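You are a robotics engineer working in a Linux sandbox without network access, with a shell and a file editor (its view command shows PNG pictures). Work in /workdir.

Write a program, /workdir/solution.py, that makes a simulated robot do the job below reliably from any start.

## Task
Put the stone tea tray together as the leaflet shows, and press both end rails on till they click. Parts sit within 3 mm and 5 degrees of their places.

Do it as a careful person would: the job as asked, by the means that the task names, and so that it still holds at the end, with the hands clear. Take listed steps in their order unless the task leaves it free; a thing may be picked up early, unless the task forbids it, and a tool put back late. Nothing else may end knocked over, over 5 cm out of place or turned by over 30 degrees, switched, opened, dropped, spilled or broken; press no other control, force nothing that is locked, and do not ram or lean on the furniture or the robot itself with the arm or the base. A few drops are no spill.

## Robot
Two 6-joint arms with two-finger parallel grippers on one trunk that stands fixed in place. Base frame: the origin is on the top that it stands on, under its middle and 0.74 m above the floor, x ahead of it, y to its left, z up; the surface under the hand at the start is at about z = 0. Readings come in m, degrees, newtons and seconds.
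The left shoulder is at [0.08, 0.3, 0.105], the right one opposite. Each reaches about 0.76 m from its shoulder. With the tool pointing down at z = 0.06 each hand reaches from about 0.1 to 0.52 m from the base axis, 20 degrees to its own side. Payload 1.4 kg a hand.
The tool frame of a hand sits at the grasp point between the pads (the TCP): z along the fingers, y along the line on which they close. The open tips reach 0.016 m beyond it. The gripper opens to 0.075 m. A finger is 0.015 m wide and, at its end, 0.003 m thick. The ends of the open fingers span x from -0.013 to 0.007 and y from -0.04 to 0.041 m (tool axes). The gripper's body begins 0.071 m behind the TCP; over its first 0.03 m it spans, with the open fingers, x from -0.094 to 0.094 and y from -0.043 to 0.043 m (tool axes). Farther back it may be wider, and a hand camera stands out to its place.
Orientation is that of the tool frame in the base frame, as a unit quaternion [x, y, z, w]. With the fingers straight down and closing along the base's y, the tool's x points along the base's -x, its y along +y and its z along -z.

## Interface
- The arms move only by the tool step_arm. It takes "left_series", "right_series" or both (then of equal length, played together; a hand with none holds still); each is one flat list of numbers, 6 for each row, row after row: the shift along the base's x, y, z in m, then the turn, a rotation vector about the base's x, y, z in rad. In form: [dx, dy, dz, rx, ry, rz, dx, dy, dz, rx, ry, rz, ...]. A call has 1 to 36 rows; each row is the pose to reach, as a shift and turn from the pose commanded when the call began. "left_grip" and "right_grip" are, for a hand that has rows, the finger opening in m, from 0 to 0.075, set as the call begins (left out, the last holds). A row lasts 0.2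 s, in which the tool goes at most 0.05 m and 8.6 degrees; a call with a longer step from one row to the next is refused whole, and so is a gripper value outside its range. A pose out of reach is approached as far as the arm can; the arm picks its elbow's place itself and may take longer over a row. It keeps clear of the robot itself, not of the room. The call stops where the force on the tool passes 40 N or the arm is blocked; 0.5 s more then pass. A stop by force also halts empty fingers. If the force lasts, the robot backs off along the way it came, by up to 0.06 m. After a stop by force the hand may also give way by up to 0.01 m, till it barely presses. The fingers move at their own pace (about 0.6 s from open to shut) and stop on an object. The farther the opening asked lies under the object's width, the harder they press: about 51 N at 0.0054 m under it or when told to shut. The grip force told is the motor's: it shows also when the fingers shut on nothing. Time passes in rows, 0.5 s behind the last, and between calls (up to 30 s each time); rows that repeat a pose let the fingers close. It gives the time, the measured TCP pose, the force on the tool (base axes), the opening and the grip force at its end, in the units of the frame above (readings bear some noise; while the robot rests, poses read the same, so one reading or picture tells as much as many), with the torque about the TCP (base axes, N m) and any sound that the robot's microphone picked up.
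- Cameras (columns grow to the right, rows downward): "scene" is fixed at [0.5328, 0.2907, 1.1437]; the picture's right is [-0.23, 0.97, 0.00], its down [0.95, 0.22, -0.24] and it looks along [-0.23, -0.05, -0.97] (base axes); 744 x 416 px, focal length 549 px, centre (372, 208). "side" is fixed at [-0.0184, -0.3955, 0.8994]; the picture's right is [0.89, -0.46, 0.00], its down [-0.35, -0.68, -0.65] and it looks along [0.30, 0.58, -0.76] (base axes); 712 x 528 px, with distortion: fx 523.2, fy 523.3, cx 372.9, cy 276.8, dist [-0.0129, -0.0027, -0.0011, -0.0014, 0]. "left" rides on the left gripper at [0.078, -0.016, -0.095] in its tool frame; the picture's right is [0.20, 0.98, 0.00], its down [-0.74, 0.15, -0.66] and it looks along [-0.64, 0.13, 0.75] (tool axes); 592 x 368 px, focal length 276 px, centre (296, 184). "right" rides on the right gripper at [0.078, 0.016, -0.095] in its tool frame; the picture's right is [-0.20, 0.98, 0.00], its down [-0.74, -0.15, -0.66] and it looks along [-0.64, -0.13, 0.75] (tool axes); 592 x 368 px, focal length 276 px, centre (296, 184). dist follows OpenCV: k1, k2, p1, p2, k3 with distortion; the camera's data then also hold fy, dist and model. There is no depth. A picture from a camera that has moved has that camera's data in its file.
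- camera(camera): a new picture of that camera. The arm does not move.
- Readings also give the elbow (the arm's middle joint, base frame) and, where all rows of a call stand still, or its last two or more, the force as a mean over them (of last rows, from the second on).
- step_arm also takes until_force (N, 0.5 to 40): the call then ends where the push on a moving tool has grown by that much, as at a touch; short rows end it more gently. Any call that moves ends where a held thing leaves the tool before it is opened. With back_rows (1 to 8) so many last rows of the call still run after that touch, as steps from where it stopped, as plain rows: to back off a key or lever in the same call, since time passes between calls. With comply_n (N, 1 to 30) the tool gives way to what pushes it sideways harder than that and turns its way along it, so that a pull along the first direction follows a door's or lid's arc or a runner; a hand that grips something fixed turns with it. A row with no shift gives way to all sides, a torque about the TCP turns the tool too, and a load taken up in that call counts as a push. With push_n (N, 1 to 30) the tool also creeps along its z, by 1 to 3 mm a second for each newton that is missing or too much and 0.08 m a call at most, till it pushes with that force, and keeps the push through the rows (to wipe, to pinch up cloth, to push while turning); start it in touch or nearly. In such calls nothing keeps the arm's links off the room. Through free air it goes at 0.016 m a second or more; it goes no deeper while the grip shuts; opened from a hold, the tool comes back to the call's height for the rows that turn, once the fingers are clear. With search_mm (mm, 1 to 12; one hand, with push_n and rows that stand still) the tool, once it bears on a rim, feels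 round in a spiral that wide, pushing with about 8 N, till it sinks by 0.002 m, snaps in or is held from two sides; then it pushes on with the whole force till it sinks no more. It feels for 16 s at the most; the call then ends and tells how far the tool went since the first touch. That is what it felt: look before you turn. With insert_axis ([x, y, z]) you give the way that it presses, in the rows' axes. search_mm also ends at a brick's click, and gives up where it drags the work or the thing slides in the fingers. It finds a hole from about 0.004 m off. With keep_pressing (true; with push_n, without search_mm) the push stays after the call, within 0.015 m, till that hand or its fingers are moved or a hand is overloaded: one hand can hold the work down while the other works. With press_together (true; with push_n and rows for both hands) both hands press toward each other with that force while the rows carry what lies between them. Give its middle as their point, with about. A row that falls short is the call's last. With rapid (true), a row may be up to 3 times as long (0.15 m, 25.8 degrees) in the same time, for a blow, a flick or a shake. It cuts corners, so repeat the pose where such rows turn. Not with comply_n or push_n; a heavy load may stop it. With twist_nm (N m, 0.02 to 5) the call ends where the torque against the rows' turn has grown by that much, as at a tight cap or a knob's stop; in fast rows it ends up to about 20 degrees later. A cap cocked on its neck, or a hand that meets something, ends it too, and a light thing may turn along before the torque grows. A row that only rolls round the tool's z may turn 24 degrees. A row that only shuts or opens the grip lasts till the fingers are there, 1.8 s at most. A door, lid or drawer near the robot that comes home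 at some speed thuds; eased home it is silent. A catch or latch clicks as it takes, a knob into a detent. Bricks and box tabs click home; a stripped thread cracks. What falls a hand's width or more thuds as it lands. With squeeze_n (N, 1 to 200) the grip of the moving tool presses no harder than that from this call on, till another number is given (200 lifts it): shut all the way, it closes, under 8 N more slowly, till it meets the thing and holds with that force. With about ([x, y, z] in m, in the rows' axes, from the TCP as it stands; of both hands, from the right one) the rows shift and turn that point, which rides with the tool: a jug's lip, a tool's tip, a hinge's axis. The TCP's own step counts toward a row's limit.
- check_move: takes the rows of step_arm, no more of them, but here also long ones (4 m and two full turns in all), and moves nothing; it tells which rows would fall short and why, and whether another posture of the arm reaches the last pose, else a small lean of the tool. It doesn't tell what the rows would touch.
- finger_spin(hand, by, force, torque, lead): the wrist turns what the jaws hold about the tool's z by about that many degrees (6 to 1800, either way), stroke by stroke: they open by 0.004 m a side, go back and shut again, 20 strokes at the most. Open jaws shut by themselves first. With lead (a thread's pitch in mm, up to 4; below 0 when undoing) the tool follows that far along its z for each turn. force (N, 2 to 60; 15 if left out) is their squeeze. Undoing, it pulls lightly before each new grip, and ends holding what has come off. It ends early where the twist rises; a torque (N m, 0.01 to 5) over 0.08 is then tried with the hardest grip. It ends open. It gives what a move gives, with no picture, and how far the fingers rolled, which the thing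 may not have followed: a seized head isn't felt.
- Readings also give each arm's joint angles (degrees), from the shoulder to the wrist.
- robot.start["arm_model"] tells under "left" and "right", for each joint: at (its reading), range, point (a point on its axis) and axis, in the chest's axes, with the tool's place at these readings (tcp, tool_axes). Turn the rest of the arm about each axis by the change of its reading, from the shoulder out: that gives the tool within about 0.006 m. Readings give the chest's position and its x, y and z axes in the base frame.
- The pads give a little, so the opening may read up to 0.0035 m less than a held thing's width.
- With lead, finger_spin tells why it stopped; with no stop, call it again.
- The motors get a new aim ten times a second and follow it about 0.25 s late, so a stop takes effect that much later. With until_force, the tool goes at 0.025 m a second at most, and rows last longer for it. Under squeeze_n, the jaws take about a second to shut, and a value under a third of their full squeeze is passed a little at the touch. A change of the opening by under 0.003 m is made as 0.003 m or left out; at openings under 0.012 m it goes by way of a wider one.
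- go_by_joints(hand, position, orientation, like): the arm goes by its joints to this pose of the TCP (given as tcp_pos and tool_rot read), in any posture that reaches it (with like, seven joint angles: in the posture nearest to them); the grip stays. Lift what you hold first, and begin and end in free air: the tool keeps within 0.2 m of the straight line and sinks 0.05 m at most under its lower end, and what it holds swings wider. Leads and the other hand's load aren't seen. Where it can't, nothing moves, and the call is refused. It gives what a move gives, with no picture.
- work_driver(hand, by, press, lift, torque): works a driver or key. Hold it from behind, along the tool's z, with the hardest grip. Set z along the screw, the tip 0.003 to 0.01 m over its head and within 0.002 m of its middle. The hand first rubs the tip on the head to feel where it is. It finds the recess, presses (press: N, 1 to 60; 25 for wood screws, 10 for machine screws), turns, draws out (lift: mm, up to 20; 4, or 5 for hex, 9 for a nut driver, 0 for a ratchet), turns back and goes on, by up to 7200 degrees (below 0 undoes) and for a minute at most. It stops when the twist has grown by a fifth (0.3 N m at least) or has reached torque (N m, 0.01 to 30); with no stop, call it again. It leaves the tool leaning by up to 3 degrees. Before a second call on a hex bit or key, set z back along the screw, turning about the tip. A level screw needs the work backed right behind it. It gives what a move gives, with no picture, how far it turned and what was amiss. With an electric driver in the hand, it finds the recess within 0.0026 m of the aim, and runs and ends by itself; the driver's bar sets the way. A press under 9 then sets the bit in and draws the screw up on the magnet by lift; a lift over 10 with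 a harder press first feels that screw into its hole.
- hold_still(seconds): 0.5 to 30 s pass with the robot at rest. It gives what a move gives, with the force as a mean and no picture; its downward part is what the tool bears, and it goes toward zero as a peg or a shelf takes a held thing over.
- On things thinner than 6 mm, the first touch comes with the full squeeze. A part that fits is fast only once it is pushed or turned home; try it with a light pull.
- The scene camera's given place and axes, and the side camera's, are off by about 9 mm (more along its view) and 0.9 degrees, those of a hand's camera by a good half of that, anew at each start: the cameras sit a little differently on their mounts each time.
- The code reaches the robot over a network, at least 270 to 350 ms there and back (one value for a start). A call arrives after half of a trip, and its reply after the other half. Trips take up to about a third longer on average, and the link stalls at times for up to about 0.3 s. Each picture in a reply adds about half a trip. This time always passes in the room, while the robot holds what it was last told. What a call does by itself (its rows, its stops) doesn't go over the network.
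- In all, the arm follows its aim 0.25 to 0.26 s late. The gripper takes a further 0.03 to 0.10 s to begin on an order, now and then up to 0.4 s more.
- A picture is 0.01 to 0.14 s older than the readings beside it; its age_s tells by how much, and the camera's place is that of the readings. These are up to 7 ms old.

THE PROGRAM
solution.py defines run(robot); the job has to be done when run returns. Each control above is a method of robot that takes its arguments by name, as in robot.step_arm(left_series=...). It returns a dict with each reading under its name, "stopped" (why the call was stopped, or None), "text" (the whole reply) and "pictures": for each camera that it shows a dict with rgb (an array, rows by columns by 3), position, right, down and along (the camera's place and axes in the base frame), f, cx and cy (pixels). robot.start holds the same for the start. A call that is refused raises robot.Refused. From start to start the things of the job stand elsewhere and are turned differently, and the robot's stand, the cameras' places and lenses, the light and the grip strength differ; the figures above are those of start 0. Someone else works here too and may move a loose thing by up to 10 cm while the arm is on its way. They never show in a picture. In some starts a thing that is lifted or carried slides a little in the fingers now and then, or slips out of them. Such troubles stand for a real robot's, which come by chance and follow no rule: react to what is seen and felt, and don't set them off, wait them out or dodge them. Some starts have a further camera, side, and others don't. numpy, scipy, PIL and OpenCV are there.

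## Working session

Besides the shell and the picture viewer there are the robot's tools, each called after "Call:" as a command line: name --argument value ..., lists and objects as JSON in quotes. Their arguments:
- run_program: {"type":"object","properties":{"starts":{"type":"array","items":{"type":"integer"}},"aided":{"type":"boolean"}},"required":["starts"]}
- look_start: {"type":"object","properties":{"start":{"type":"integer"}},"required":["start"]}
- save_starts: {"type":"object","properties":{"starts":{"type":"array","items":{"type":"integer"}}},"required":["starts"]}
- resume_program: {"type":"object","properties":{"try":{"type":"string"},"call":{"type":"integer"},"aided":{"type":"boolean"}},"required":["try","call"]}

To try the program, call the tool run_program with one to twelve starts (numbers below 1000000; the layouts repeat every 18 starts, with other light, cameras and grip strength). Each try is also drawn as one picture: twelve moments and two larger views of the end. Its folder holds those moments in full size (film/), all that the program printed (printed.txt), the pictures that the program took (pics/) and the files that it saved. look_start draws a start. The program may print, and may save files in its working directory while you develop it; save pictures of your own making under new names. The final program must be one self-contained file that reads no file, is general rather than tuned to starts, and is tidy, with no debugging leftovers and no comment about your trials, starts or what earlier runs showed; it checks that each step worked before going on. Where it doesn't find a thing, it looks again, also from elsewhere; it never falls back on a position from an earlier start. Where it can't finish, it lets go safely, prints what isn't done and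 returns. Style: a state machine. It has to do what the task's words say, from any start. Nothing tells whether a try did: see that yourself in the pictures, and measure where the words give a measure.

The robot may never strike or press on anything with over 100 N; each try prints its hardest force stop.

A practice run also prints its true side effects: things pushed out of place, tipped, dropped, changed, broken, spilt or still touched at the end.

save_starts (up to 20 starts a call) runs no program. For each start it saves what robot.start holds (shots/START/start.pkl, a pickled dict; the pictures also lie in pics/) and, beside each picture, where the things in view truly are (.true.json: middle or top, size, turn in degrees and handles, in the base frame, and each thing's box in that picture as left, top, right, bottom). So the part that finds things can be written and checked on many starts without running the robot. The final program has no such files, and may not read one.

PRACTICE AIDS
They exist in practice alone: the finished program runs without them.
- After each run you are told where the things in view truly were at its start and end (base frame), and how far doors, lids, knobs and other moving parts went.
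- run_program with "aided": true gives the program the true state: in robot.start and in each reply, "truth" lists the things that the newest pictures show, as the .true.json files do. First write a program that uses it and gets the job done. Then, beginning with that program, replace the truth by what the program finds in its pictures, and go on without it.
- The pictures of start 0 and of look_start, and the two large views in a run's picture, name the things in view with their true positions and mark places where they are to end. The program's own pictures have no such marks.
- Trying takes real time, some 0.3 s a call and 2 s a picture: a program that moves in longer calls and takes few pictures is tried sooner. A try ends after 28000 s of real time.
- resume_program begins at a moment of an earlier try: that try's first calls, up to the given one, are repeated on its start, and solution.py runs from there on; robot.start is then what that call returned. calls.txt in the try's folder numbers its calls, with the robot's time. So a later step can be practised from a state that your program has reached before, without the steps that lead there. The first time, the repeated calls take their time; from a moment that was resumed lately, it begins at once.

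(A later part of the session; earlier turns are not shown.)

```bash
cd /workdir && ls -R runs/003_start7 | head -70 | tr '\n' ' '; head -c 5000 runs/003_start7/printed.txt; cut -c1-250 runs/003_start7/calls.txt | head -8
```

```text
runs/003_start7: calls.txt film film.png log.pkl pics printed.txt solution.py  runs/003_start7/film: 00_0s.png 01_5s.png 02_5s.png 03_12s.png 04_18s.png 05_18s.png 06_23s.png 07_23s.png 08_28s.png 09_32s.png 10_32s.png 11_32s.png  runs/003_start7/pics: 000_left.json 000_left.png 000_right.json 000_right.png 000_scene.json 000_scene.png 000_side.json 000_side.png 003_left.json 003_left.png 006_left.json 006_left.png 008_left.json 008_left.png 010_left.json 010_left.png 013_left.json 013_left.png 015_left.json 015_left.png 017_left.json 017_left.png 020_left.json 020_left.png 022_left.json 022_left.png 025_left.json 025_left.png 027_left.json 027_left.png 029_left.json 029_left.png 033_left.json 033_left.png 035_left.json 035_left.png 036_scene.json 036_scene.png /workdir/runs/003_start7 ['.link', 'solution.py', 'printed.txt', 'pics'] ['Refused', 'start']
left cmd [0.19 0.63 0.2 ] err mm [ -1.6  -4.2 -38.2] deg [ 0.4588 -0.2275 -0.1162] F [-0.2, -1.5, -1.2] q [-62.0, 22.1, 0.0, 69.6, 87.6, 90.4, -61.7] None
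time: 1.1
left_tcp_pos: [0.1884, 0.6258, 0.1618]
left_tool_rot: [-0.002, 1.0, 0.007, 0.0]
left_force: [-0.2, -1.5, -1.2]
left_ft_torque: [0.01, 0.0, -0.01]
left_finger_gap: 0.0749
left_gripper_force: 0.1
left_joint angles: [-62.0, 22.1, 0.0, 69.6, 87.6, 90.4, -61.7]
left_elbow: [0.116, 0.4051, 0.35]
left hand out of reach, approached as far as the arm can: row 2 (row 2: joint 4 at its end (1 is at the shoulder); short by 0.011 m and 0.0 degrees)
right_tcp_pos: [0.3975, -0.2956, 0.1255]
right_tool_rot: [0.0, 1.0, 0.003, -0.007]
right_force: [-0.3, 0.7, 0.0]
right_ft_torque: [0.03, 0.0, 0.05]
right_finger_gap: 0.0749
right_gripper_force: 0.0
right_joint angles: [0.5, 25.5, 0.0, 73.3, 82.0, 89.6, 0.5]
right_elbow: [0.1939, -0.2992, 0.3429]
left joints allow a turn about the tool's z of: [50.0, -10.0]
chest position: [-0.0001, 0.0, 0.105]
chest axes: [[1.0, 0.0, 0.0], [0.0, 1.0, 0.0], [0.0, 0.0, 1.0]]
['stopped', 'text', 'time', 'left_tcp_pos', 'left_tool_rot', 'left_force', 'left_ft_torque', 'left_finger_gap', 'left_gripper_force', 'left_joint angles', 'left_elbow', 'left hand out of reach, approached as far as the arm can', 'right_tcp_pos', 'right_tool_rot', 'right_force', 'right_ft_torque', 'right_finger_gap', 'right_gripper_force', 'right_joint angles', 'right_elbow', "left joints allow a turn about the tool's z of", 'chest position', 'chest axes', 'truth', 'pictures'] []
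left cmd [0.3  0.24 0.25] err mm [-63.1 226.1 -69.2] deg [ 0.1156 -0.5716 -0.3457] F [0.8, 1.0, -0.4] q [-36.8, 1.6, 0.0, 90.2, 87.7, 90.2, -36.8] None
taken
['stopped', 'text', 'taken', 'truth', 'pictures']
left cmd [0.42 0.33 0.2 ] err mm [-67.7 222.5 -67.1] deg [0.6751 0.0158 0.1741] F [-0.4, -1.2, 0.1] q [-39.2, 26.0, 0.0, 69.7, 76.1, 84.3, -38.8] None
left cmd [0.44 0.17 0.2 ] err mm [-63.5 225.7 -69.8] deg [ 0.1441 -0.0983 -0.3325] F [2.3, 0.9, -0.1] q [-16.1, 13.0, 0.0, 87.9, 69.3, 87.3, -16.2] None
left cmd [0.5  0.12 0.11] err mm [-63.8 225.2 -64. ] deg [ 0.3526 -0.9078 -0.0842] F [-0.4, 0.8, 0.6] q [-6.5, 24.7, 0.0, 91.6, 52.8, 89.1, -6.6] None
left cmd [0.5  0.27 0.11] err mm [-72.  145.6 -65.3] deg [-14.2581   2.474   -1.8241] F [-1.5, -16.7, 1.5] q [-21.9, 34.5, 0.0, 78.1, 65.9, 73.9, -22.3] None
left cmd [0.33 0.24 0.18] err mm [-43.9 229.  -80.5] deg [ 0.3229 -4.8513  0.3978] F [1.4, 1.0, -0.4] q [-27.5, 26.6, 0.0, 84.0, 87.3, 99.2, -25.6] None
left cmd [0.44 0.14 0.09] err mm [-60.8 238.7 -64.3] deg [ 1.9858 -1.9674 -0.9793] F [-1.5, 3.2, 7.7] q [-10.6, 32.1, 0.0, 88.1, 67.3, 93.5, -11.2] None
left cmd [0.3  0.3  0.12] err mm [-22.1 160.6 -81.6] deg [-15.5348  -9.6661   3.6823] F [6.7, -13.5, -0.4] q [-41.8, 12.7, 0.0, 110.9, 59.1, 72.0, -38.5] None
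left cmd [0.3  0.49 0.1 ] err mm [-42.4  31.8 -50.3] deg [-30.4483  -5.4463   9.0755] F [1.1, 1.3, 0.3] q [-51.5, 39.1, 0.0, 77.8, 90.1, 73.1, -49.1] stopped in row 6 (left hand): the force on the tool passed its limit at 40 N (the readings are from after the stop); the commanded pose is now the measured one
left cmd [0.33 0.49 0.07] err mm [-73.9  35.2 -22.3] deg [-26.9208 -19.383  -82.2878] F [0.8, 0.4, -0.1] q [-51.4, 39.1, 0.0, 77.8, 89.5, 74.4, -49.4] None
left cmd [0.37 0.6  0.05] err mm [-114.   -74.7   -2.3] deg [-26.9208 -19.383  -82.2878] F [1.2, 1.6, 0.6] q [-51.4, 39.0, 0.0, 77.8, 89.5, 74.4, -49.4] None
left cmd [0.37 0.6  0.05] err mm [-114.1  -74.7   -2.3] deg [-29.9263   4.8717   5.4517] F [1.6, 0.6, -0.1] q [-51.4, 39.0, 0.0, 77.8, 89.5, 74.4, -49.4] None
left cmd [0.3  0.4  0.15] err mm [ -44.2  125.3 -102.3] deg [-29.9263   4.8717   5.4517] F [0.5, 1.3, 0.0] q [-51.4, 39.0, 0.0, 77.8, 89.5, 74.4, -49.4] None
left cmd [0.15 0.11 0.1 ] err mm [105.8 415.3 -52.4] deg [-19.8945  27.6313  93.1175] F [1.1, 0.9, -0.5] q [-51.4, 39.0, 0.0, 77.8, 89.5, 74.5, -49.4] None
left cmd [0.15 0.11 0.06] err mm [105.7 415.3 -12.4] deg [-29.9263   4.8717   5.4517] F [-0.1, 0.6, 0.4] q [-51.4, 39.0, 0.0, 77.9, 89.5, 74.5, -49.4] None
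[1.09, 1.56, 1.16, 1.68, 1.73, 1.76, 1.24, 1.45, 1.12, 2.69, 2.03, 2.75, 1.19, 1.64, 1.01, 3.13, 1.3, 3.12, 1.16, 1.91, 1.14, 1.55, 1.34, 1.95, 1.22, 2.01, 2.0, 1.18, 1.5, 1.19, 1.63]
1 1.1 s step_arm
2 3.2 s step_arm
3 3.5 s camera
4 5.5 s step_arm
5 5.8 s camera
6 7.8 s step_arm
7 8.1 s camera
8 9.9 s step_arm
```

```bash
cd /workdir && cat > dev/kin_check.py <<'EOF'
import pickle, numpy as np
from scipy.spatial.transform import Rotation as Rot
np.set_printoptions(precision=4,suppress=True,linewidth=200)
for s in (0,6,7):
  d=pickle.load(open(f'shots/{s}/start.pkl','rb'))
  for h in ('left','right'):
    m=d['arm_model'][h]
    idx=[0,1,3,4,5,6]
    P=np.array(m['point'])[idx]+[0,0,0.105]; A=np.array(m['axis'])[idx]; at=np.array(m['at'])[idx]
    q0=np.array([0,0,90,90,90,0])
    R=np.eye(3); t=np.zeros(3); out=[]
    for p,a,dq in zip(P,A,q0-at):
        out.append((R@p+t,R@a))
        Rj=Rot.from_rotvec(a/np.linalg.norm(a)*np.radians(dq)).as_matrix()
        t=R@(p-Rj@p)+t; R=R@Rj
    print(s,h,[np.r_[o[0],o[1]] for o in out], R@(np.array(m['tcp'])+[0,0,.105])+t, (R@np.array(m['tool_axes']).T).T.ravel())
EOF
python3 dev/kin_check.py
```

```text
0 left [array([ 0.06  ,  0.3   ,  0.0641,  0.    ,  0.    , -1.    ]), array([ 0.08  ,  0.2999,  0.105 , -0.0001,  1.    ,  0.    ]), array([ 0.0801,  0.2999,  0.369 , -0.0001,  1.    , -0.    ]), array([ 0.325 ,  0.2999,  0.429 , -0.0001,  1.    ,  0.    ]), array([ 0.3645,  0.3   ,  0.355 ,  1.    ,  0.0001, -0.0002]), array([ 0.325 ,  0.3   ,  0.3197,  0.0001, -0.0001,  1.    ])] [0.2809 0.3    0.1888] [-1.      0.0001  0.0001  0.0001  1.      0.     -0.0001  0.0001 -1.    ]
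0 right [array([ 0.06  , -0.3   ,  0.0641,  0.    ,  0.    ,  1.    ]), array([ 0.08  , -0.3   ,  0.105 ,  0.0001,  1.    ,  0.    ]), array([ 0.0799, -0.2999,  0.369 ,  0.0001,  1.    , -0.    ]), array([ 0.3249, -0.3   ,  0.429 ,  0.0001,  1.    , -0.    ]), array([ 0.3645, -0.3001,  0.355 , -1.    ,  0.0001, -0.0002]), array([ 0.325 , -0.3   ,  0.3198,  0.0001, -0.    , -1.    ])] [ 0.281  -0.3     0.1888] [-1.     -0.     -0.0001 -0.      1.     -0.      0.0001 -0.     -1.    ]
6 left [array([ 0.06  ,  0.3   ,  0.0641,  0.    ,  0.    , -1.    ]), array([0.08  , 0.3   , 0.105 , 0.0001, 1.    , 0.    ]), array([0.08  , 0.3   , 0.369 , 0.0001, 1.    , 0.    ]), array([0.325 , 0.3   , 0.429 , 0.0001, 1.    , 0.    ]), array([ 0.3645,  0.3   ,  0.355 ,  1.    , -0.0001, -0.0001]), array([0.325 , 0.3   , 0.3197, 0.    , 0.    , 1.    ])] [0.281  0.3    0.1887] [-1.      0.0001  0.      0.0001  1.     -0.     -0.     -0.     -1.    ]
6 right [array([ 0.06  , -0.3   ,  0.0641,  0.    ,  0.    ,  1.    ]), array([ 0.08  , -0.3   ,  0.105 ,  0.0001,  1.    ,  0.    ]), array([ 0.08  , -0.3   ,  0.369 ,  0.0001,  1.    , -0.    ]), array([ 0.325 , -0.3   ,  0.429 ,  0.0001,  1.    , -0.    ]), array([ 0.3645, -0.3   ,  0.3551, -1.    ,  0.0001, -0.0001]), array([ 0.325 , -0.3   ,  0.3197,  0.0001, -0.0001, -1.    ])] [ 0.2809 -0.3     0.1887] [-1.      0.0002 -0.0002  0.0001  1.     -0.0001  0.0001 -0.0001 -1.    ]
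7 left [array([ 0.06  ,  0.3   ,  0.0641,  0.    ,  0.    , -1.    ]), array([ 0.08  ,  0.3   ,  0.105 , -0.0001,  1.0001,  0.    ]), array([ 0.08  ,  0.3   ,  0.369 , -0.0001,  1.0001, -0.    ]), array([ 0.3251,  0.3   ,  0.429 , -0.0001,  1.0001,  0.    ]), array([0.3645, 0.3   , 0.355 , 1.    , 0.0001, 0.    ]), array([ 0.3251,  0.3   ,  0.3197, -0.    ,  0.0001,  1.    ])] [0.2811 0.3    0.1887] [-1.      0.      0.     -0.      1.     -0.0001  0.     -0.0001 -1.    ]
7 right [array([ 0.06  , -0.3   ,  0.0641,  0.    ,  0.    ,  1.    ]), array([ 0.08 , -0.3  ,  0.105,  0.   ,  1.   ,  0.   ]), array([ 0.08 , -0.3  ,  0.369,  0.   ,  1.   ,  0.   ]), array([ 0.325, -0.3  ,  0.429,  0.   ,  1.   , -0.   ]), array([ 0.3645, -0.3   ,  0.3551, -1.    ,  0.    , -0.    ]), array([ 0.3249, -0.3   ,  0.3197,  0.0001,  0.0001, -1.    ])] [ 0.281  -0.3     0.1887] [-1.     -0.     -0.0001 -0.      1.      0.0001  0.0001  0.0001 -1.    ]
```

```bash
cd /workdir && cat > dev/xlib.py <<'EOF'
import numpy as np, pickle, time, os, sys
from scipy.spatial.transform import Rotation as Rot
np.set_printoptions(precision=4, suppress=True, linewidth=200)
def Rz(d): return Rot.from_euler('z', d, degrees=True).as_matrix()
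def Ry(d): return Rot.from_euler('y', d, degrees=True).as_matrix()
def Rx(d): return Rot.from_euler('x', d, degrees=True).as_matrix()
DOWN = np.diag([-1., 1., -1.])
def tool(yaw=0, pitch=0, roll=0):
    return Rz(yaw) @ Ry(pitch) @ Rx(roll) @ DOWN
SIDE = {'left': 1, 'right': -1}
LO = np.array([-148, -88, 2, -88, -88, -118.]); HI = np.array([148, 118, 175, 88, 88, 118.])
def canon(h, q):
    s = SIDE[h]
    return np.array([-s * q[0], q[1], q[3], q[4], s * (q[5] - 90), s * q[6]], float)
def fk(h, a):
    R = Rz(a[0]); p = np.array([0.06, 0.3 * SIDE[h], 0.105]) + R @ [0.02, 0, 0]
    R = R @ Ry(a[1]); p = p + R @ [0, 0, 0.264]
    R = R @ Ry(a[2] - 90); p = p + R @ [0.245, 0, 0.06]
    R = R @ Ry(a[3] - 90); p = p + R @ [0, 0, -0.074]
    R = R @ Rx(a[4]) @ Rz(a[5]) @ DOWN
    return p + R @ [0.044, 0, 0.1663], R
def ik(h, p, R):
    w = np.array(p) - R @ [0.044, 0, 0.1663] - [0.06, 0.3 * SIDE[h], 0.105]
    a1 = np.degrees(np.arctan2(w[1], w[0]))
    th, a5, a6 = Rot.from_matrix(Rz(-a1) @ R @ DOWN).as_euler('YXZ', degrees=True)
    j = Rz(-a1) @ w - [0.02, 0, 0] + Ry(th) @ [0, 0, 0.074]
    L1, L2 = 0.264, np.hypot(0.245, 0.06); d = np.hypot(j[0], j[2])
    c = (d * d - L1 * L1 - L2 * L2) / (2 * L1 * L2)
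    if abs(c) > 1: return None
    e = np.arccos(c)
    a2 = np.degrees(np.arctan2(j[0], j[2]) - np.arctan2(L2 * np.sin(e), L1 + L2 * np.cos(e)))
    a3 = np.degrees(e + np.arctan2(0.06, 0.245))
    a = np.array([a1, a2, a3, th + 180 - a2 - a3, a5, a6])
    return a
def ok(a, m=1): return a is not None and np.all(a > LO + m) and np.all(a < HI - m)
def look(h, target, dist, yaw, pitch, roll=0):
    R = tool(yaw, pitch, roll); s = SIDE[h]
    al = np.array([-0.64, 0.13 * s, 0.75]); al /= np.linalg.norm(al)
    return np.array(target) - R @ al * dist - R @ [0.078, -0.016 * s, -0.095], R
class X:
    def __init__(s, robot):
        s.r = robot; s.last = dict(robot.start); s.log = []
        s.cmd = {h: s.pose(h) for h in ('left', 'right')}
    def pose(s, h):
        return np.array(s.last[h + '_tcp_pos']), Rot.from_quat(s.last[h + '_tool_rot']).as_matrix()
    def call(s, name, **kw):
        t = time.time()
        o = getattr(s.r, name)(**kw)
        s.last.update(o)
        s.log.append((name, kw, o, time.time() - t, dict(s.last), dict(s.cmd)))
        return o
    def move(s, h, p, R=None, step=0.03, ang=5.5, hold=0, joint=True, quiet=False, **kw):
        p0, R0 = s.cmd[h]
        p = np.array(p, float)
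        if R is None: R = R0
        a0, a1 = ik(h, p0, R0), ik(h, p, R)
        if not ok(a1):
            print('UNREACHABLE', p, a1); return None
        rv = Rot.from_matrix(R @ R0.T).as_rotvec()
        def at(u): return fk(h, a0 + (a1 - a0) * u) if joint else (p0 + (p - p0) * u, Rot.from_rotvec(rv * u).as_matrix() @ R0)
        S = [at(u) for u in np.linspace(0, 1, 21)]
        n = int(np.ceil(20 * max([1e-3] + [max(np.linalg.norm(A[0] - B[0]) / step, np.degrees(Rot.from_matrix(A[1] @ B[1].T).magnitude()) / ang) for A, B in zip(S, S[1:])])))
        if n + hold > 36:
            s.move(h, *at(0.5), step, ang, joint=joint, quiet=True)
            return s.move(h, p, R, step, ang, hold, joint, **kw)
        rows = []
        for i in range(n + hold):
            pp, RR = at(min(1, (i + 1) / n))
            rows.append(np.r_[pp - p0, Rot.from_matrix(RR @ R0.T).as_rotvec()])
        if 'grip' in kw: kw[h + '_grip'] = kw.pop('grip')
        s.cmd[h] = (p, R)
        o = s.call('step_arm', **{h + '_series': [float(v) for v in np.concatenate(rows)]}, **kw)
        pm, Rm = s.pose(h)
        if not quiet: print(len(s.log), h, 'cmd', p.round(3), 'err mm', ((pm - p) * 1000).round(1), 'dq', (ik(h, pm, Rm) - a1).round(2), 'F', o.get(h + '_force'), 'q', a1.round(), o['stopped'] or '', [v for k, v in o.items() if 'reach' in k or 'sound' in k] or '')
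        if o['stopped']: s.cmd[h] = (pm, Rm)
        return o
    def pic(s, c):
        return s.call('camera', camera=c)
    def save(s):
        pickle.dump((s.r.start, s.log), open('log.pkl', 'wb'))
EOF
cat > dev/x1.py <<'EOF'
def run(robot):
    x = X(robot)
    L = 'left'
    def view(t, d, yaw, pitch, roll=0):
        p, R = look(L, t, d, yaw, pitch, roll)
        if x.move(L, p, R): x.pic(L)
    try:
        x.move(L, [0.25, 0.5, 0.14], tool(30, -5))
        view([0.60, 0.24, 0.11], 0.30, 0, -20)
        view([0.57, 0.12, 0.07], 0.16, -15, -10)
        view([0.57, 0.23, 0.07], 0.16, 0, -10)
        view([0.37, 0.24, 0.04], 0.26, 0, 15)
        view([0.46, 0.15, 0.054], 0.15, 0, 10)
        view([0.28, 0.16, 0.054], 0.16, -20, 20)
        view([0.37, 0.24, 0.04], 0.24, -90, 10)
        x.move(L, [0.3, 0.4, 0.14], tool(0, 0))
        view([0.32, 0.49, 0.01], 0.22, 0, 10)
        view([0.32, 0.49, 0.01], 0.17, 90, 0)
        view([0.37, 0.616, 0.01], 0.15, 90, 0)
        view([0.37, 0.616, 0.01], 0.17, 0, 10)
        x.move(L, [0.3, 0.4, 0.14], tool(0, 0))
        x.move(L, [0.2, 0.1, 0.14], tool(-60, 0))
        view([0.117, 0.112, 0.01], 0.18, -90, 0)
        view([0.117, 0.112, 0.01], 0.18, -170, -20)
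        x.pic('scene')
        print(robot.check_move(left_series=[0,0,0.5,0,0,0])['text'])
        print(robot.check_move(left_series=[0,0,0.001,0,0,0])['text'])
    finally:
        x.save()
EOF
cat dev/xlib.py dev/x1.py > solution.py; python3 -c "
import sys; sys.path.insert(0,'dev')
from xlib import *
d=pickle.load(open('shots/7/start.pkl','rb'))
for h in SIDE:
    a=canon(h,d[h+'_joint angles']); p,R=fk(h,a); print(a,p,d[h+'_tcp_pos'],Rot.from_matrix(R).as_quat(),d[h+'_tool_rot'],ik(h,p,R))
"
```

```text
[ 62.1  21.6  80.3  77.8   0.4 -61.8] [0.1884 0.6278 0.1185] [0.1884, 0.6281, 0.1183] [-0.0026  1.      0.004  -0.0018] [-0.003, 1.0, 0.003, -0.002] [ 62.1  21.6  80.3  77.8   0.4 -61.8]
[ 0.5 25.5 73.3 82.   0.4 -0.5] [ 0.3976 -0.2955  0.1254] [0.3975, -0.2959, 0.1255] [ 0.      1.      0.0034 -0.007 ] [0.001, 1.0, 0.003, -0.007] [ 0.5 25.5 73.3 82.   0.4 -0.5]
```

Call:
run_program --starts '[7]' --aided true

```text
start 7: the program ran to its end; ended at 46 s after 25 calls; force stops 0; side effects: none; picture: runs/004_start7/film.png
truly, at the start (base frame, m): stone tea tray middle [0.367, 0.24, 0.027], turned -97.0 degrees; drip pan middle [0.319, 0.491, 0.01], turned 1.0 degrees; notched bearer middle [0.37, 0.616, 0.01], turned 92.0 degrees; notched bearer middle [0.41, 0.73, 0.01], turned 34.0 degrees; pale slat middle [0.332, -0.002, 0.007], turned 5.0 degrees; dark slat middle [0.459, -0.121, 0.007], turned -178.0 degrees; pale slat middle [0.272, 0.053, 0.007], turned 7.0 degrees; pale slat middle [0.38, -0.214, 0.007], turned 3.0 degrees; pale slat middle [0.345, -0.063, 0.007], turned -3.0 degrees; dark slat middle [0.37, -0.286, 0.007], turned 175.0 degrees; pale slat middle [0.318, -0.169, 0.007], turned -2.0 degrees; end rail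 middle [0.141, 0.375, 0.015], turned -3.0 degrees; end rail middle [0.117, 0.112, 0.015], turned 0.0 degrees; rail block middle [0.141, 0.375, 0.007], turned -93.0 degrees; yellow tea caddy middle [0.32, -0.62, 0.017], turned -90.0 degrees; green tea caddy middle [0.22, -0.62, 0.017], turned -90.0 degrees
truly, at the end (base frame, m): stone tea tray middle [0.367, 0.24, 0.027], turned -97.0 degrees; drip pan middle [0.32, 0.507, 0.01], turned 1.0 degrees; notched bearer middle [0.37, 0.617, 0.01], turned 92.0 degrees; notched bearer middle [0.41, 0.73, 0.01], turned 34.0 degrees; pale slat middle [0.332, -0.002, 0.007], turned 5.0 degrees; dark slat middle [0.459, -0.121, 0.007], turned -178.0 degrees; pale slat middle [0.272, 0.053, 0.007], turned 7.0 degrees; pale slat middle [0.38, -0.214, 0.007], turned 3.0 degrees; pale slat middle [0.345, -0.063, 0.007], turned -3.0 degrees; dark slat middle [0.37, -0.286, 0.007], turned 175.0 degrees; pale slat middle [0.318, -0.169, 0.007], turned -2.0 degrees; end rail middle [0.141, 0.375, 0.015], turned -3.0 degrees; end rail middle [0.099, 0.124, 0.015], turned -31.0 degrees; rail block middle [0.117, 0.112, 0.007], turned -90.0 degrees; rail block middle [0.141, 0.375, 0.007], turned -93.0 degrees; yellow tea caddy middle [0.32, -0.62, 0.017], turned -90.0 degrees
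1 left cmd [0.25 0.5  0.14] err mm [-0.5  2.4  1. ] dq [ 0.15  0.6  -0.85  0.57  0.39 -0.24] F [1.3, 0.7, 0.8] q [ 45.   6.  95.  75.  -1. -15.]  
2 left cmd [0.447 0.217 0.194] err mm [-0.3  0.4  1.5] dq [ 0.18 -0.24  0.01 -0.02 -0.38 -0.24] F [-1.7, 1.0, -2.3] q [-13.  22.  62.  76.   4.  12.]  
UNREACHABLE [0.5407 0.1228 0.0909] None
UNREACHABLE [0.541  0.2251 0.0909] None
UNREACHABLE [0.3099 0.222  0.1608] [-13.0889  20.518   76.5608  97.5484  -3.3602  12.6575]
UNREACHABLE [0.4449 0.1464 0.0751] [-18.5747  62.6821  23.0586 103.7481  -3.1709  18.3114]
4 left cmd [0.265 0.16  0.087] err mm [2.3 0.2 1.2] dq [-0.   -0.71  0.1  -0.58  0.51  0.17] F [0.5, -0.6, 0.7] q [-30.  23.  93.  84.  -3.  10.]  
6 left cmd [0.355 0.3   0.138] err mm [-0.1 -3.  -2.8] dq [-0.27  0.5  -0.05 -0.02 -0.54  0.37] F [1.4, -0.4, -0.8] q [-14.   7.  96.  79.  10. -76.]  
8 left cmd [0.3  0.4  0.14] err mm [-1.3 -0.3 -3.3] dq [-0.28  0.4   0.47 -0.04  0.41 -0.29] F [-0.9, 0.1, -0.9] q [ 19.   6.  94.  79.   0. -19.]  
9 left cmd [0.27  0.477 0.091] err mm [ 1.5 -1.3  4.1] dq [-0.22 -0.63 -0.37  0.34 -0.3   0.05] F [-0.1, 0.5, 1.4] q [ 32.  16.  96.  76.   5. -32.]  
11 left cmd [0.326 0.459 0.043] err mm [-0.8  0.   0.9] dq [-0.12 -0.   -0.24  0.4   0.33 -0.37] F [1.3, 1.0, -0.5] q [ 37.  16. 105.  59.   0.  53.]  
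13 left cmd [0.374 0.597 0.028] err mm [-2.5 -7.4  8.2] dq [-0.35 -1.69  1.16  0.98 -0.1   0.51] F [-0.7, -3.3, 2.7] q [47. 47. 61. 72.  0. 43.]  
15 left cmd [0.345 0.61  0.048] err mm [-0.3 -0.8  1.5] dq [ 0.2  -1.02  1.26 -0.85 -0.55  0.42] F [-2.0, -2.2, -0.7] q [ 41.  53.  48.  87.   7. -41.]  
17 left cmd [0.3  0.4  0.14] err mm [ 1.   1.3 -0.4] dq [-0.24  0.73 -0.6   0.37  0.66 -0.1 ] F [1.2, 1.2, 1.2] q [ 19.   6.  94.  79.   0. -19.]  
18 left cmd [0.2  0.1  0.14] err mm [ 1.6 -0.4 -0.9] dq [ 0.27  0.31 -0.11 -0.14 -0.15 -0.52] F [-0.1, -0.7, 0.6] q [-56.   3.  98.  79.   0.  -4.]  
19 left cmd [0.109 0.15  0.051] err mm [ 0.4 -1.   0.5] dq [ 0.23  0.37 -0.37  0.1  -0.06  0.42] F [1.6, 0.1, 0.8] q [-76. -14. 134.  60.   0. -14.]  
21 left cmd [0.164 0.128 0.035] err mm [-0.6  1.8  0.6] dq [-0.18 -0.3   0.1   0.27  0.32  0.56] F [-0.2, 0.2, 0.7] q [ -55.   -8.  132.   65.  -18. -117.]  
left hand would fall short: row 1 (row 1: joint 4, 6 at its end (1 is at the shoulder); short by 0.404 m and 0.0 degrees; no clear posture reaches the last pose from here)
every row is in reach
```

```bash
cd /workdir && cat > dev/mont.py <<'EOF'
import sys, cv2, numpy as np, os
def mont(files, out, cols=2, scale=1.0, gamma=1.0):
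    ims=[]
    for f in files:
        im=cv2.imread(f) if isinstance(f,str) else f
        if gamma!=1: im=(255*(im/255.)**gamma).astype(np.uint8)
        if scale!=1: im=cv2.resize(im,None,fx=scale,fy=scale,interpolation=cv2.INTER_CUBIC if scale>1 else cv2.INTER_AREA)
        if isinstance(f,str): cv2.putText(im,os.path.basename(f)[:-4],(3,14),0,0.45,(0,255,0),1)
        ims.append(im)
    H=max(i.shape[0] for i in ims); W=max(i.shape[1] for i in ims)
    rows=(len(ims)+cols-1)//cols
    c=np.zeros((H*rows,W*cols,3),np.uint8)
    for k,i in enumerate(ims): c[k//cols*H:k//cols*H+i.shape[0],k%cols*W:k%cols*W+i.shape[1]]=i
    cv2.imwrite(out,c)
if __name__=='__main__':
    mont(sys.argv[4:],'viz/a.png',int(sys.argv[1]),float(sys.argv[2]),float(sys.argv[3]))
EOF
ls runs/004_start7/pics/*.png; python3 dev/mont.py 2 1.3 0.75 $(ls runs/004_start7/pics/*left.png | tail -n +2 | head -8)
```

```text
runs/004_start7/pics/000_left.png
runs/004_start7/pics/000_right.png
runs/004_start7/pics/000_scene.png
runs/004_start7/pics/000_side.png
runs/004_start7/pics/004_left.png
runs/004_start7/pics/006_left.png
runs/004_start7/pics/009_left.png
runs/004_start7/pics/013_left.png
runs/004_start7/pics/015_left.png
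runs/004_start7/pics/018_left.png
runs/004_start7/pics/021_left.png
runs/004_start7/pics/026_left.png
runs/004_start7/pics/029_left.png
runs/004_start7/pics/030_scene.png
```

View /workdir/viz/a.png

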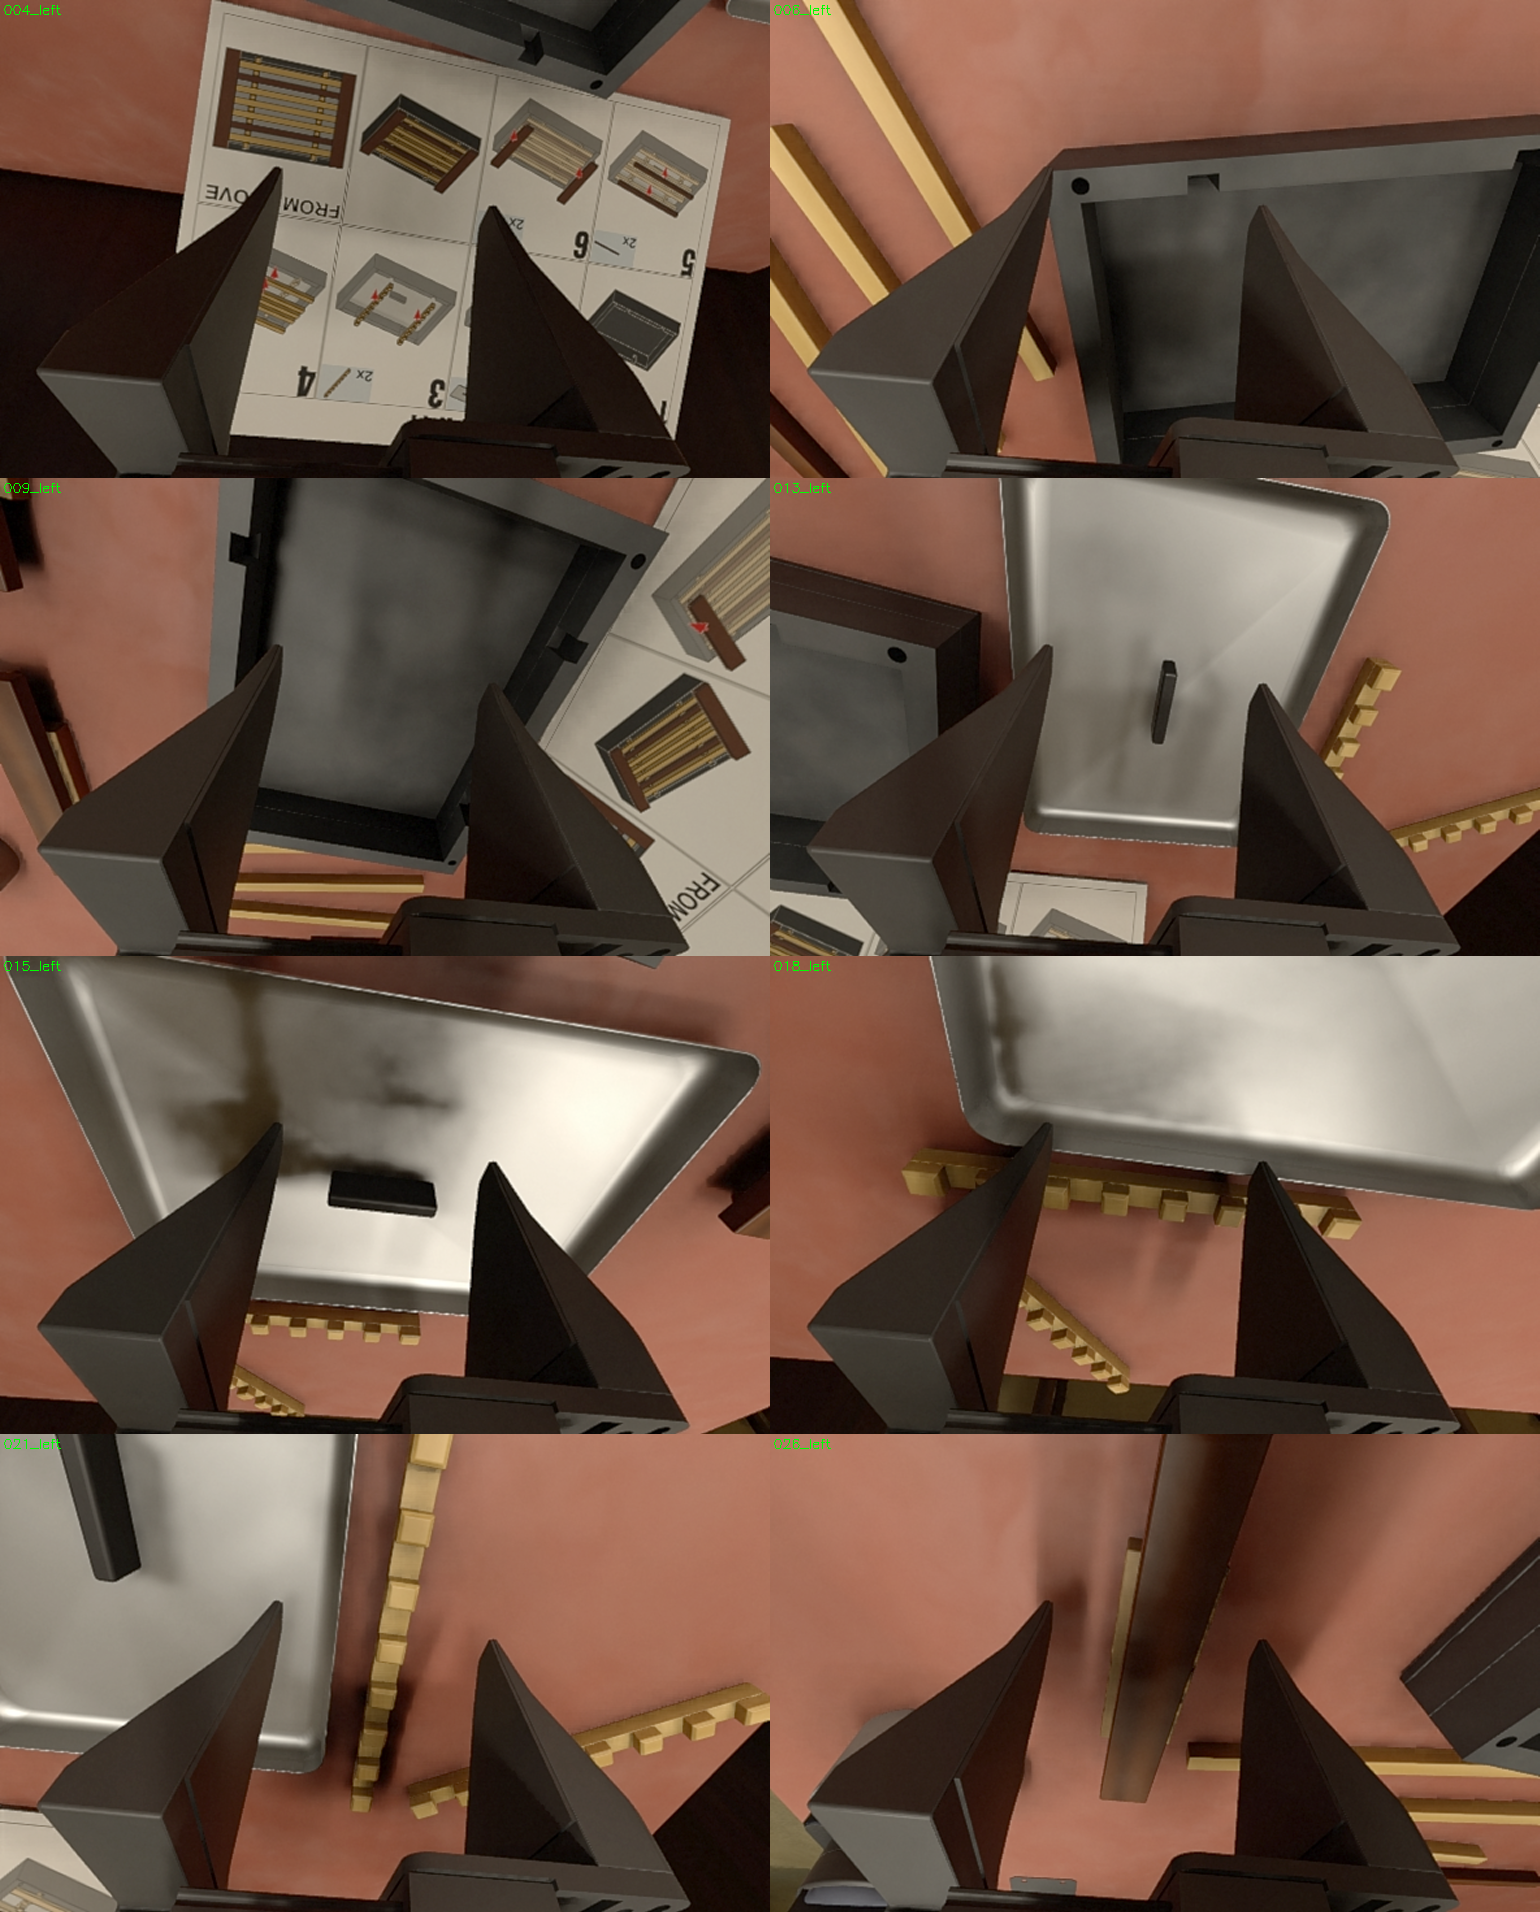

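```bash
cd /workdir && cat > dev/leaf.py <<'EOF'
import pickle, json, numpy as np, cv2, sys
sys.path.insert(0,'dev')
from xlib import *
from mont import mont
ims=[]
for s in range(18):
    d=pickle.load(open(f'shots/{s}/start.pkl','rb'))
    th=[t for c in ('scene','side','left','right') for t in json.load(open(f'shots/{s}/pics/000_{c}.true.json'))['things'] if 'leaflet' in t['name']]
    if not th: continue
    t=th[0]; R=Rz(t['yaw']+90); c=np.array(t['centre'])
    row=[]
    for cam in ('scene','side'):
        p=d['pictures'][cam]
        u,v=np.meshgrid(np.linspace(-0.07,-0.25,130),np.linspace(0.55,-0.1,130))
        P=np.stack([-0.096+0.193*v,u,0.265*v-0.133],-1)@R.T+c-p['position']
        z=P@p['along']; X_=p['f']*(P@p['right'])/z+p['cx']; Y_=p['f']*(P@p['down'])/z+p['cy']
        row.append(cv2.remap(p['rgb'][...,::-1].copy(),X_.astype('f4'),Y_.astype('f4'),cv2.INTER_CUBIC))
    im=np.hstack(row); cv2.putText(im,str(s),(2,12),0,0.5,(0,255,0),1); ims.append(im)
mont(ims,'viz/a.png',4,1.4,0.7)
EOF
python3 dev/leaf.py
cat > dev/x1.py <<'EOF'
def body(p, R):
    pts = [[0,s*0.04,0.016] for s in (1,-1)] + [[a,b,c] for a in (-0.094,0.094) for b in (-0.06,0.06) for c in (-0.071,-0.12)] + [[-0.09,b,-0.27] for b in (-.04,.04)]
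    return np.array(pts) @ R.T + p
def run(robot):
    x = X(robot)
    rng = np.random.default_rng(1)
    T = [t for t in robot.start['truth'] if 'stone' in t['name']][0] if isinstance(robot.start['truth'], list) else None
    c = np.array(T['centre'])
    def safe(h, a):
        B = body(*fk(h, a))
        return B[:, 2].min() > 0.072 and (B[:, 0] - (c[0] + 0.12) - B[:, 2] * 0.72).max() < -0.01 and np.hypot(B[:, 0], B[:, 1]).min() > 0.1
    try:
        for h, n in (('right', 16), ('left', 36)):
            s = SIDE[h]
            o = 'left' if h == 'right' else 'right'
            x.move(o, *fk(o, np.array([70 * SIDE[o], 0, 90, 80, 0, 0])))
            x.pic('scene')
            k = 0
            while k < n:
                p, R = look(h, c + [rng.uniform(-.06, .06), rng.uniform(-.08, .08), 0.02], rng.uniform(0.15, 0.36), rng.uniform(-150, 150), rng.uniform(-35, 20), rng.uniform(-20, 20))
                a = ik(h, p, R)
                if not ok(a, 3): continue
                a0 = ik(h, *x.cmd[h])
                if not all(safe(h, a0 + (a - a0) * u) for u in np.linspace(0.1, 1, 10)): continue
                x.move(h, p, R, grip=[0.075, 0.03, 0.013, 0.0][k % 4], hold=1); x.pic(h); k += 1
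    finally:
        x.save()
EOF
cat dev/xlib.py dev/x1.py > solution.py; python3 -c "
import pickle
s,l=pickle.load(open('runs/004_start7/log.pkl','rb')); print(type(s['truth']), s['truth'][:2] if isinstance(s['truth'],list) else s['truth'].keys())"
```

```text
<class 'list'> [{'name': 'stone tea tray', 'centre': [0.367, 0.24, 0.027], 'size': [0.27, 0.204, 0.054], 'yaw': -97.0, 'tilt': 0, 'foot_top_z': [0.0, 0.055]}, {'name': 'drip pan', 'centre': [0.319, 0.491, 0.01], 'size': [0.236, 0.17, 0.02], 'yaw': 1.0, 'tilt': 0, 'foot_top_z': [0.0, 0.02]}]
```

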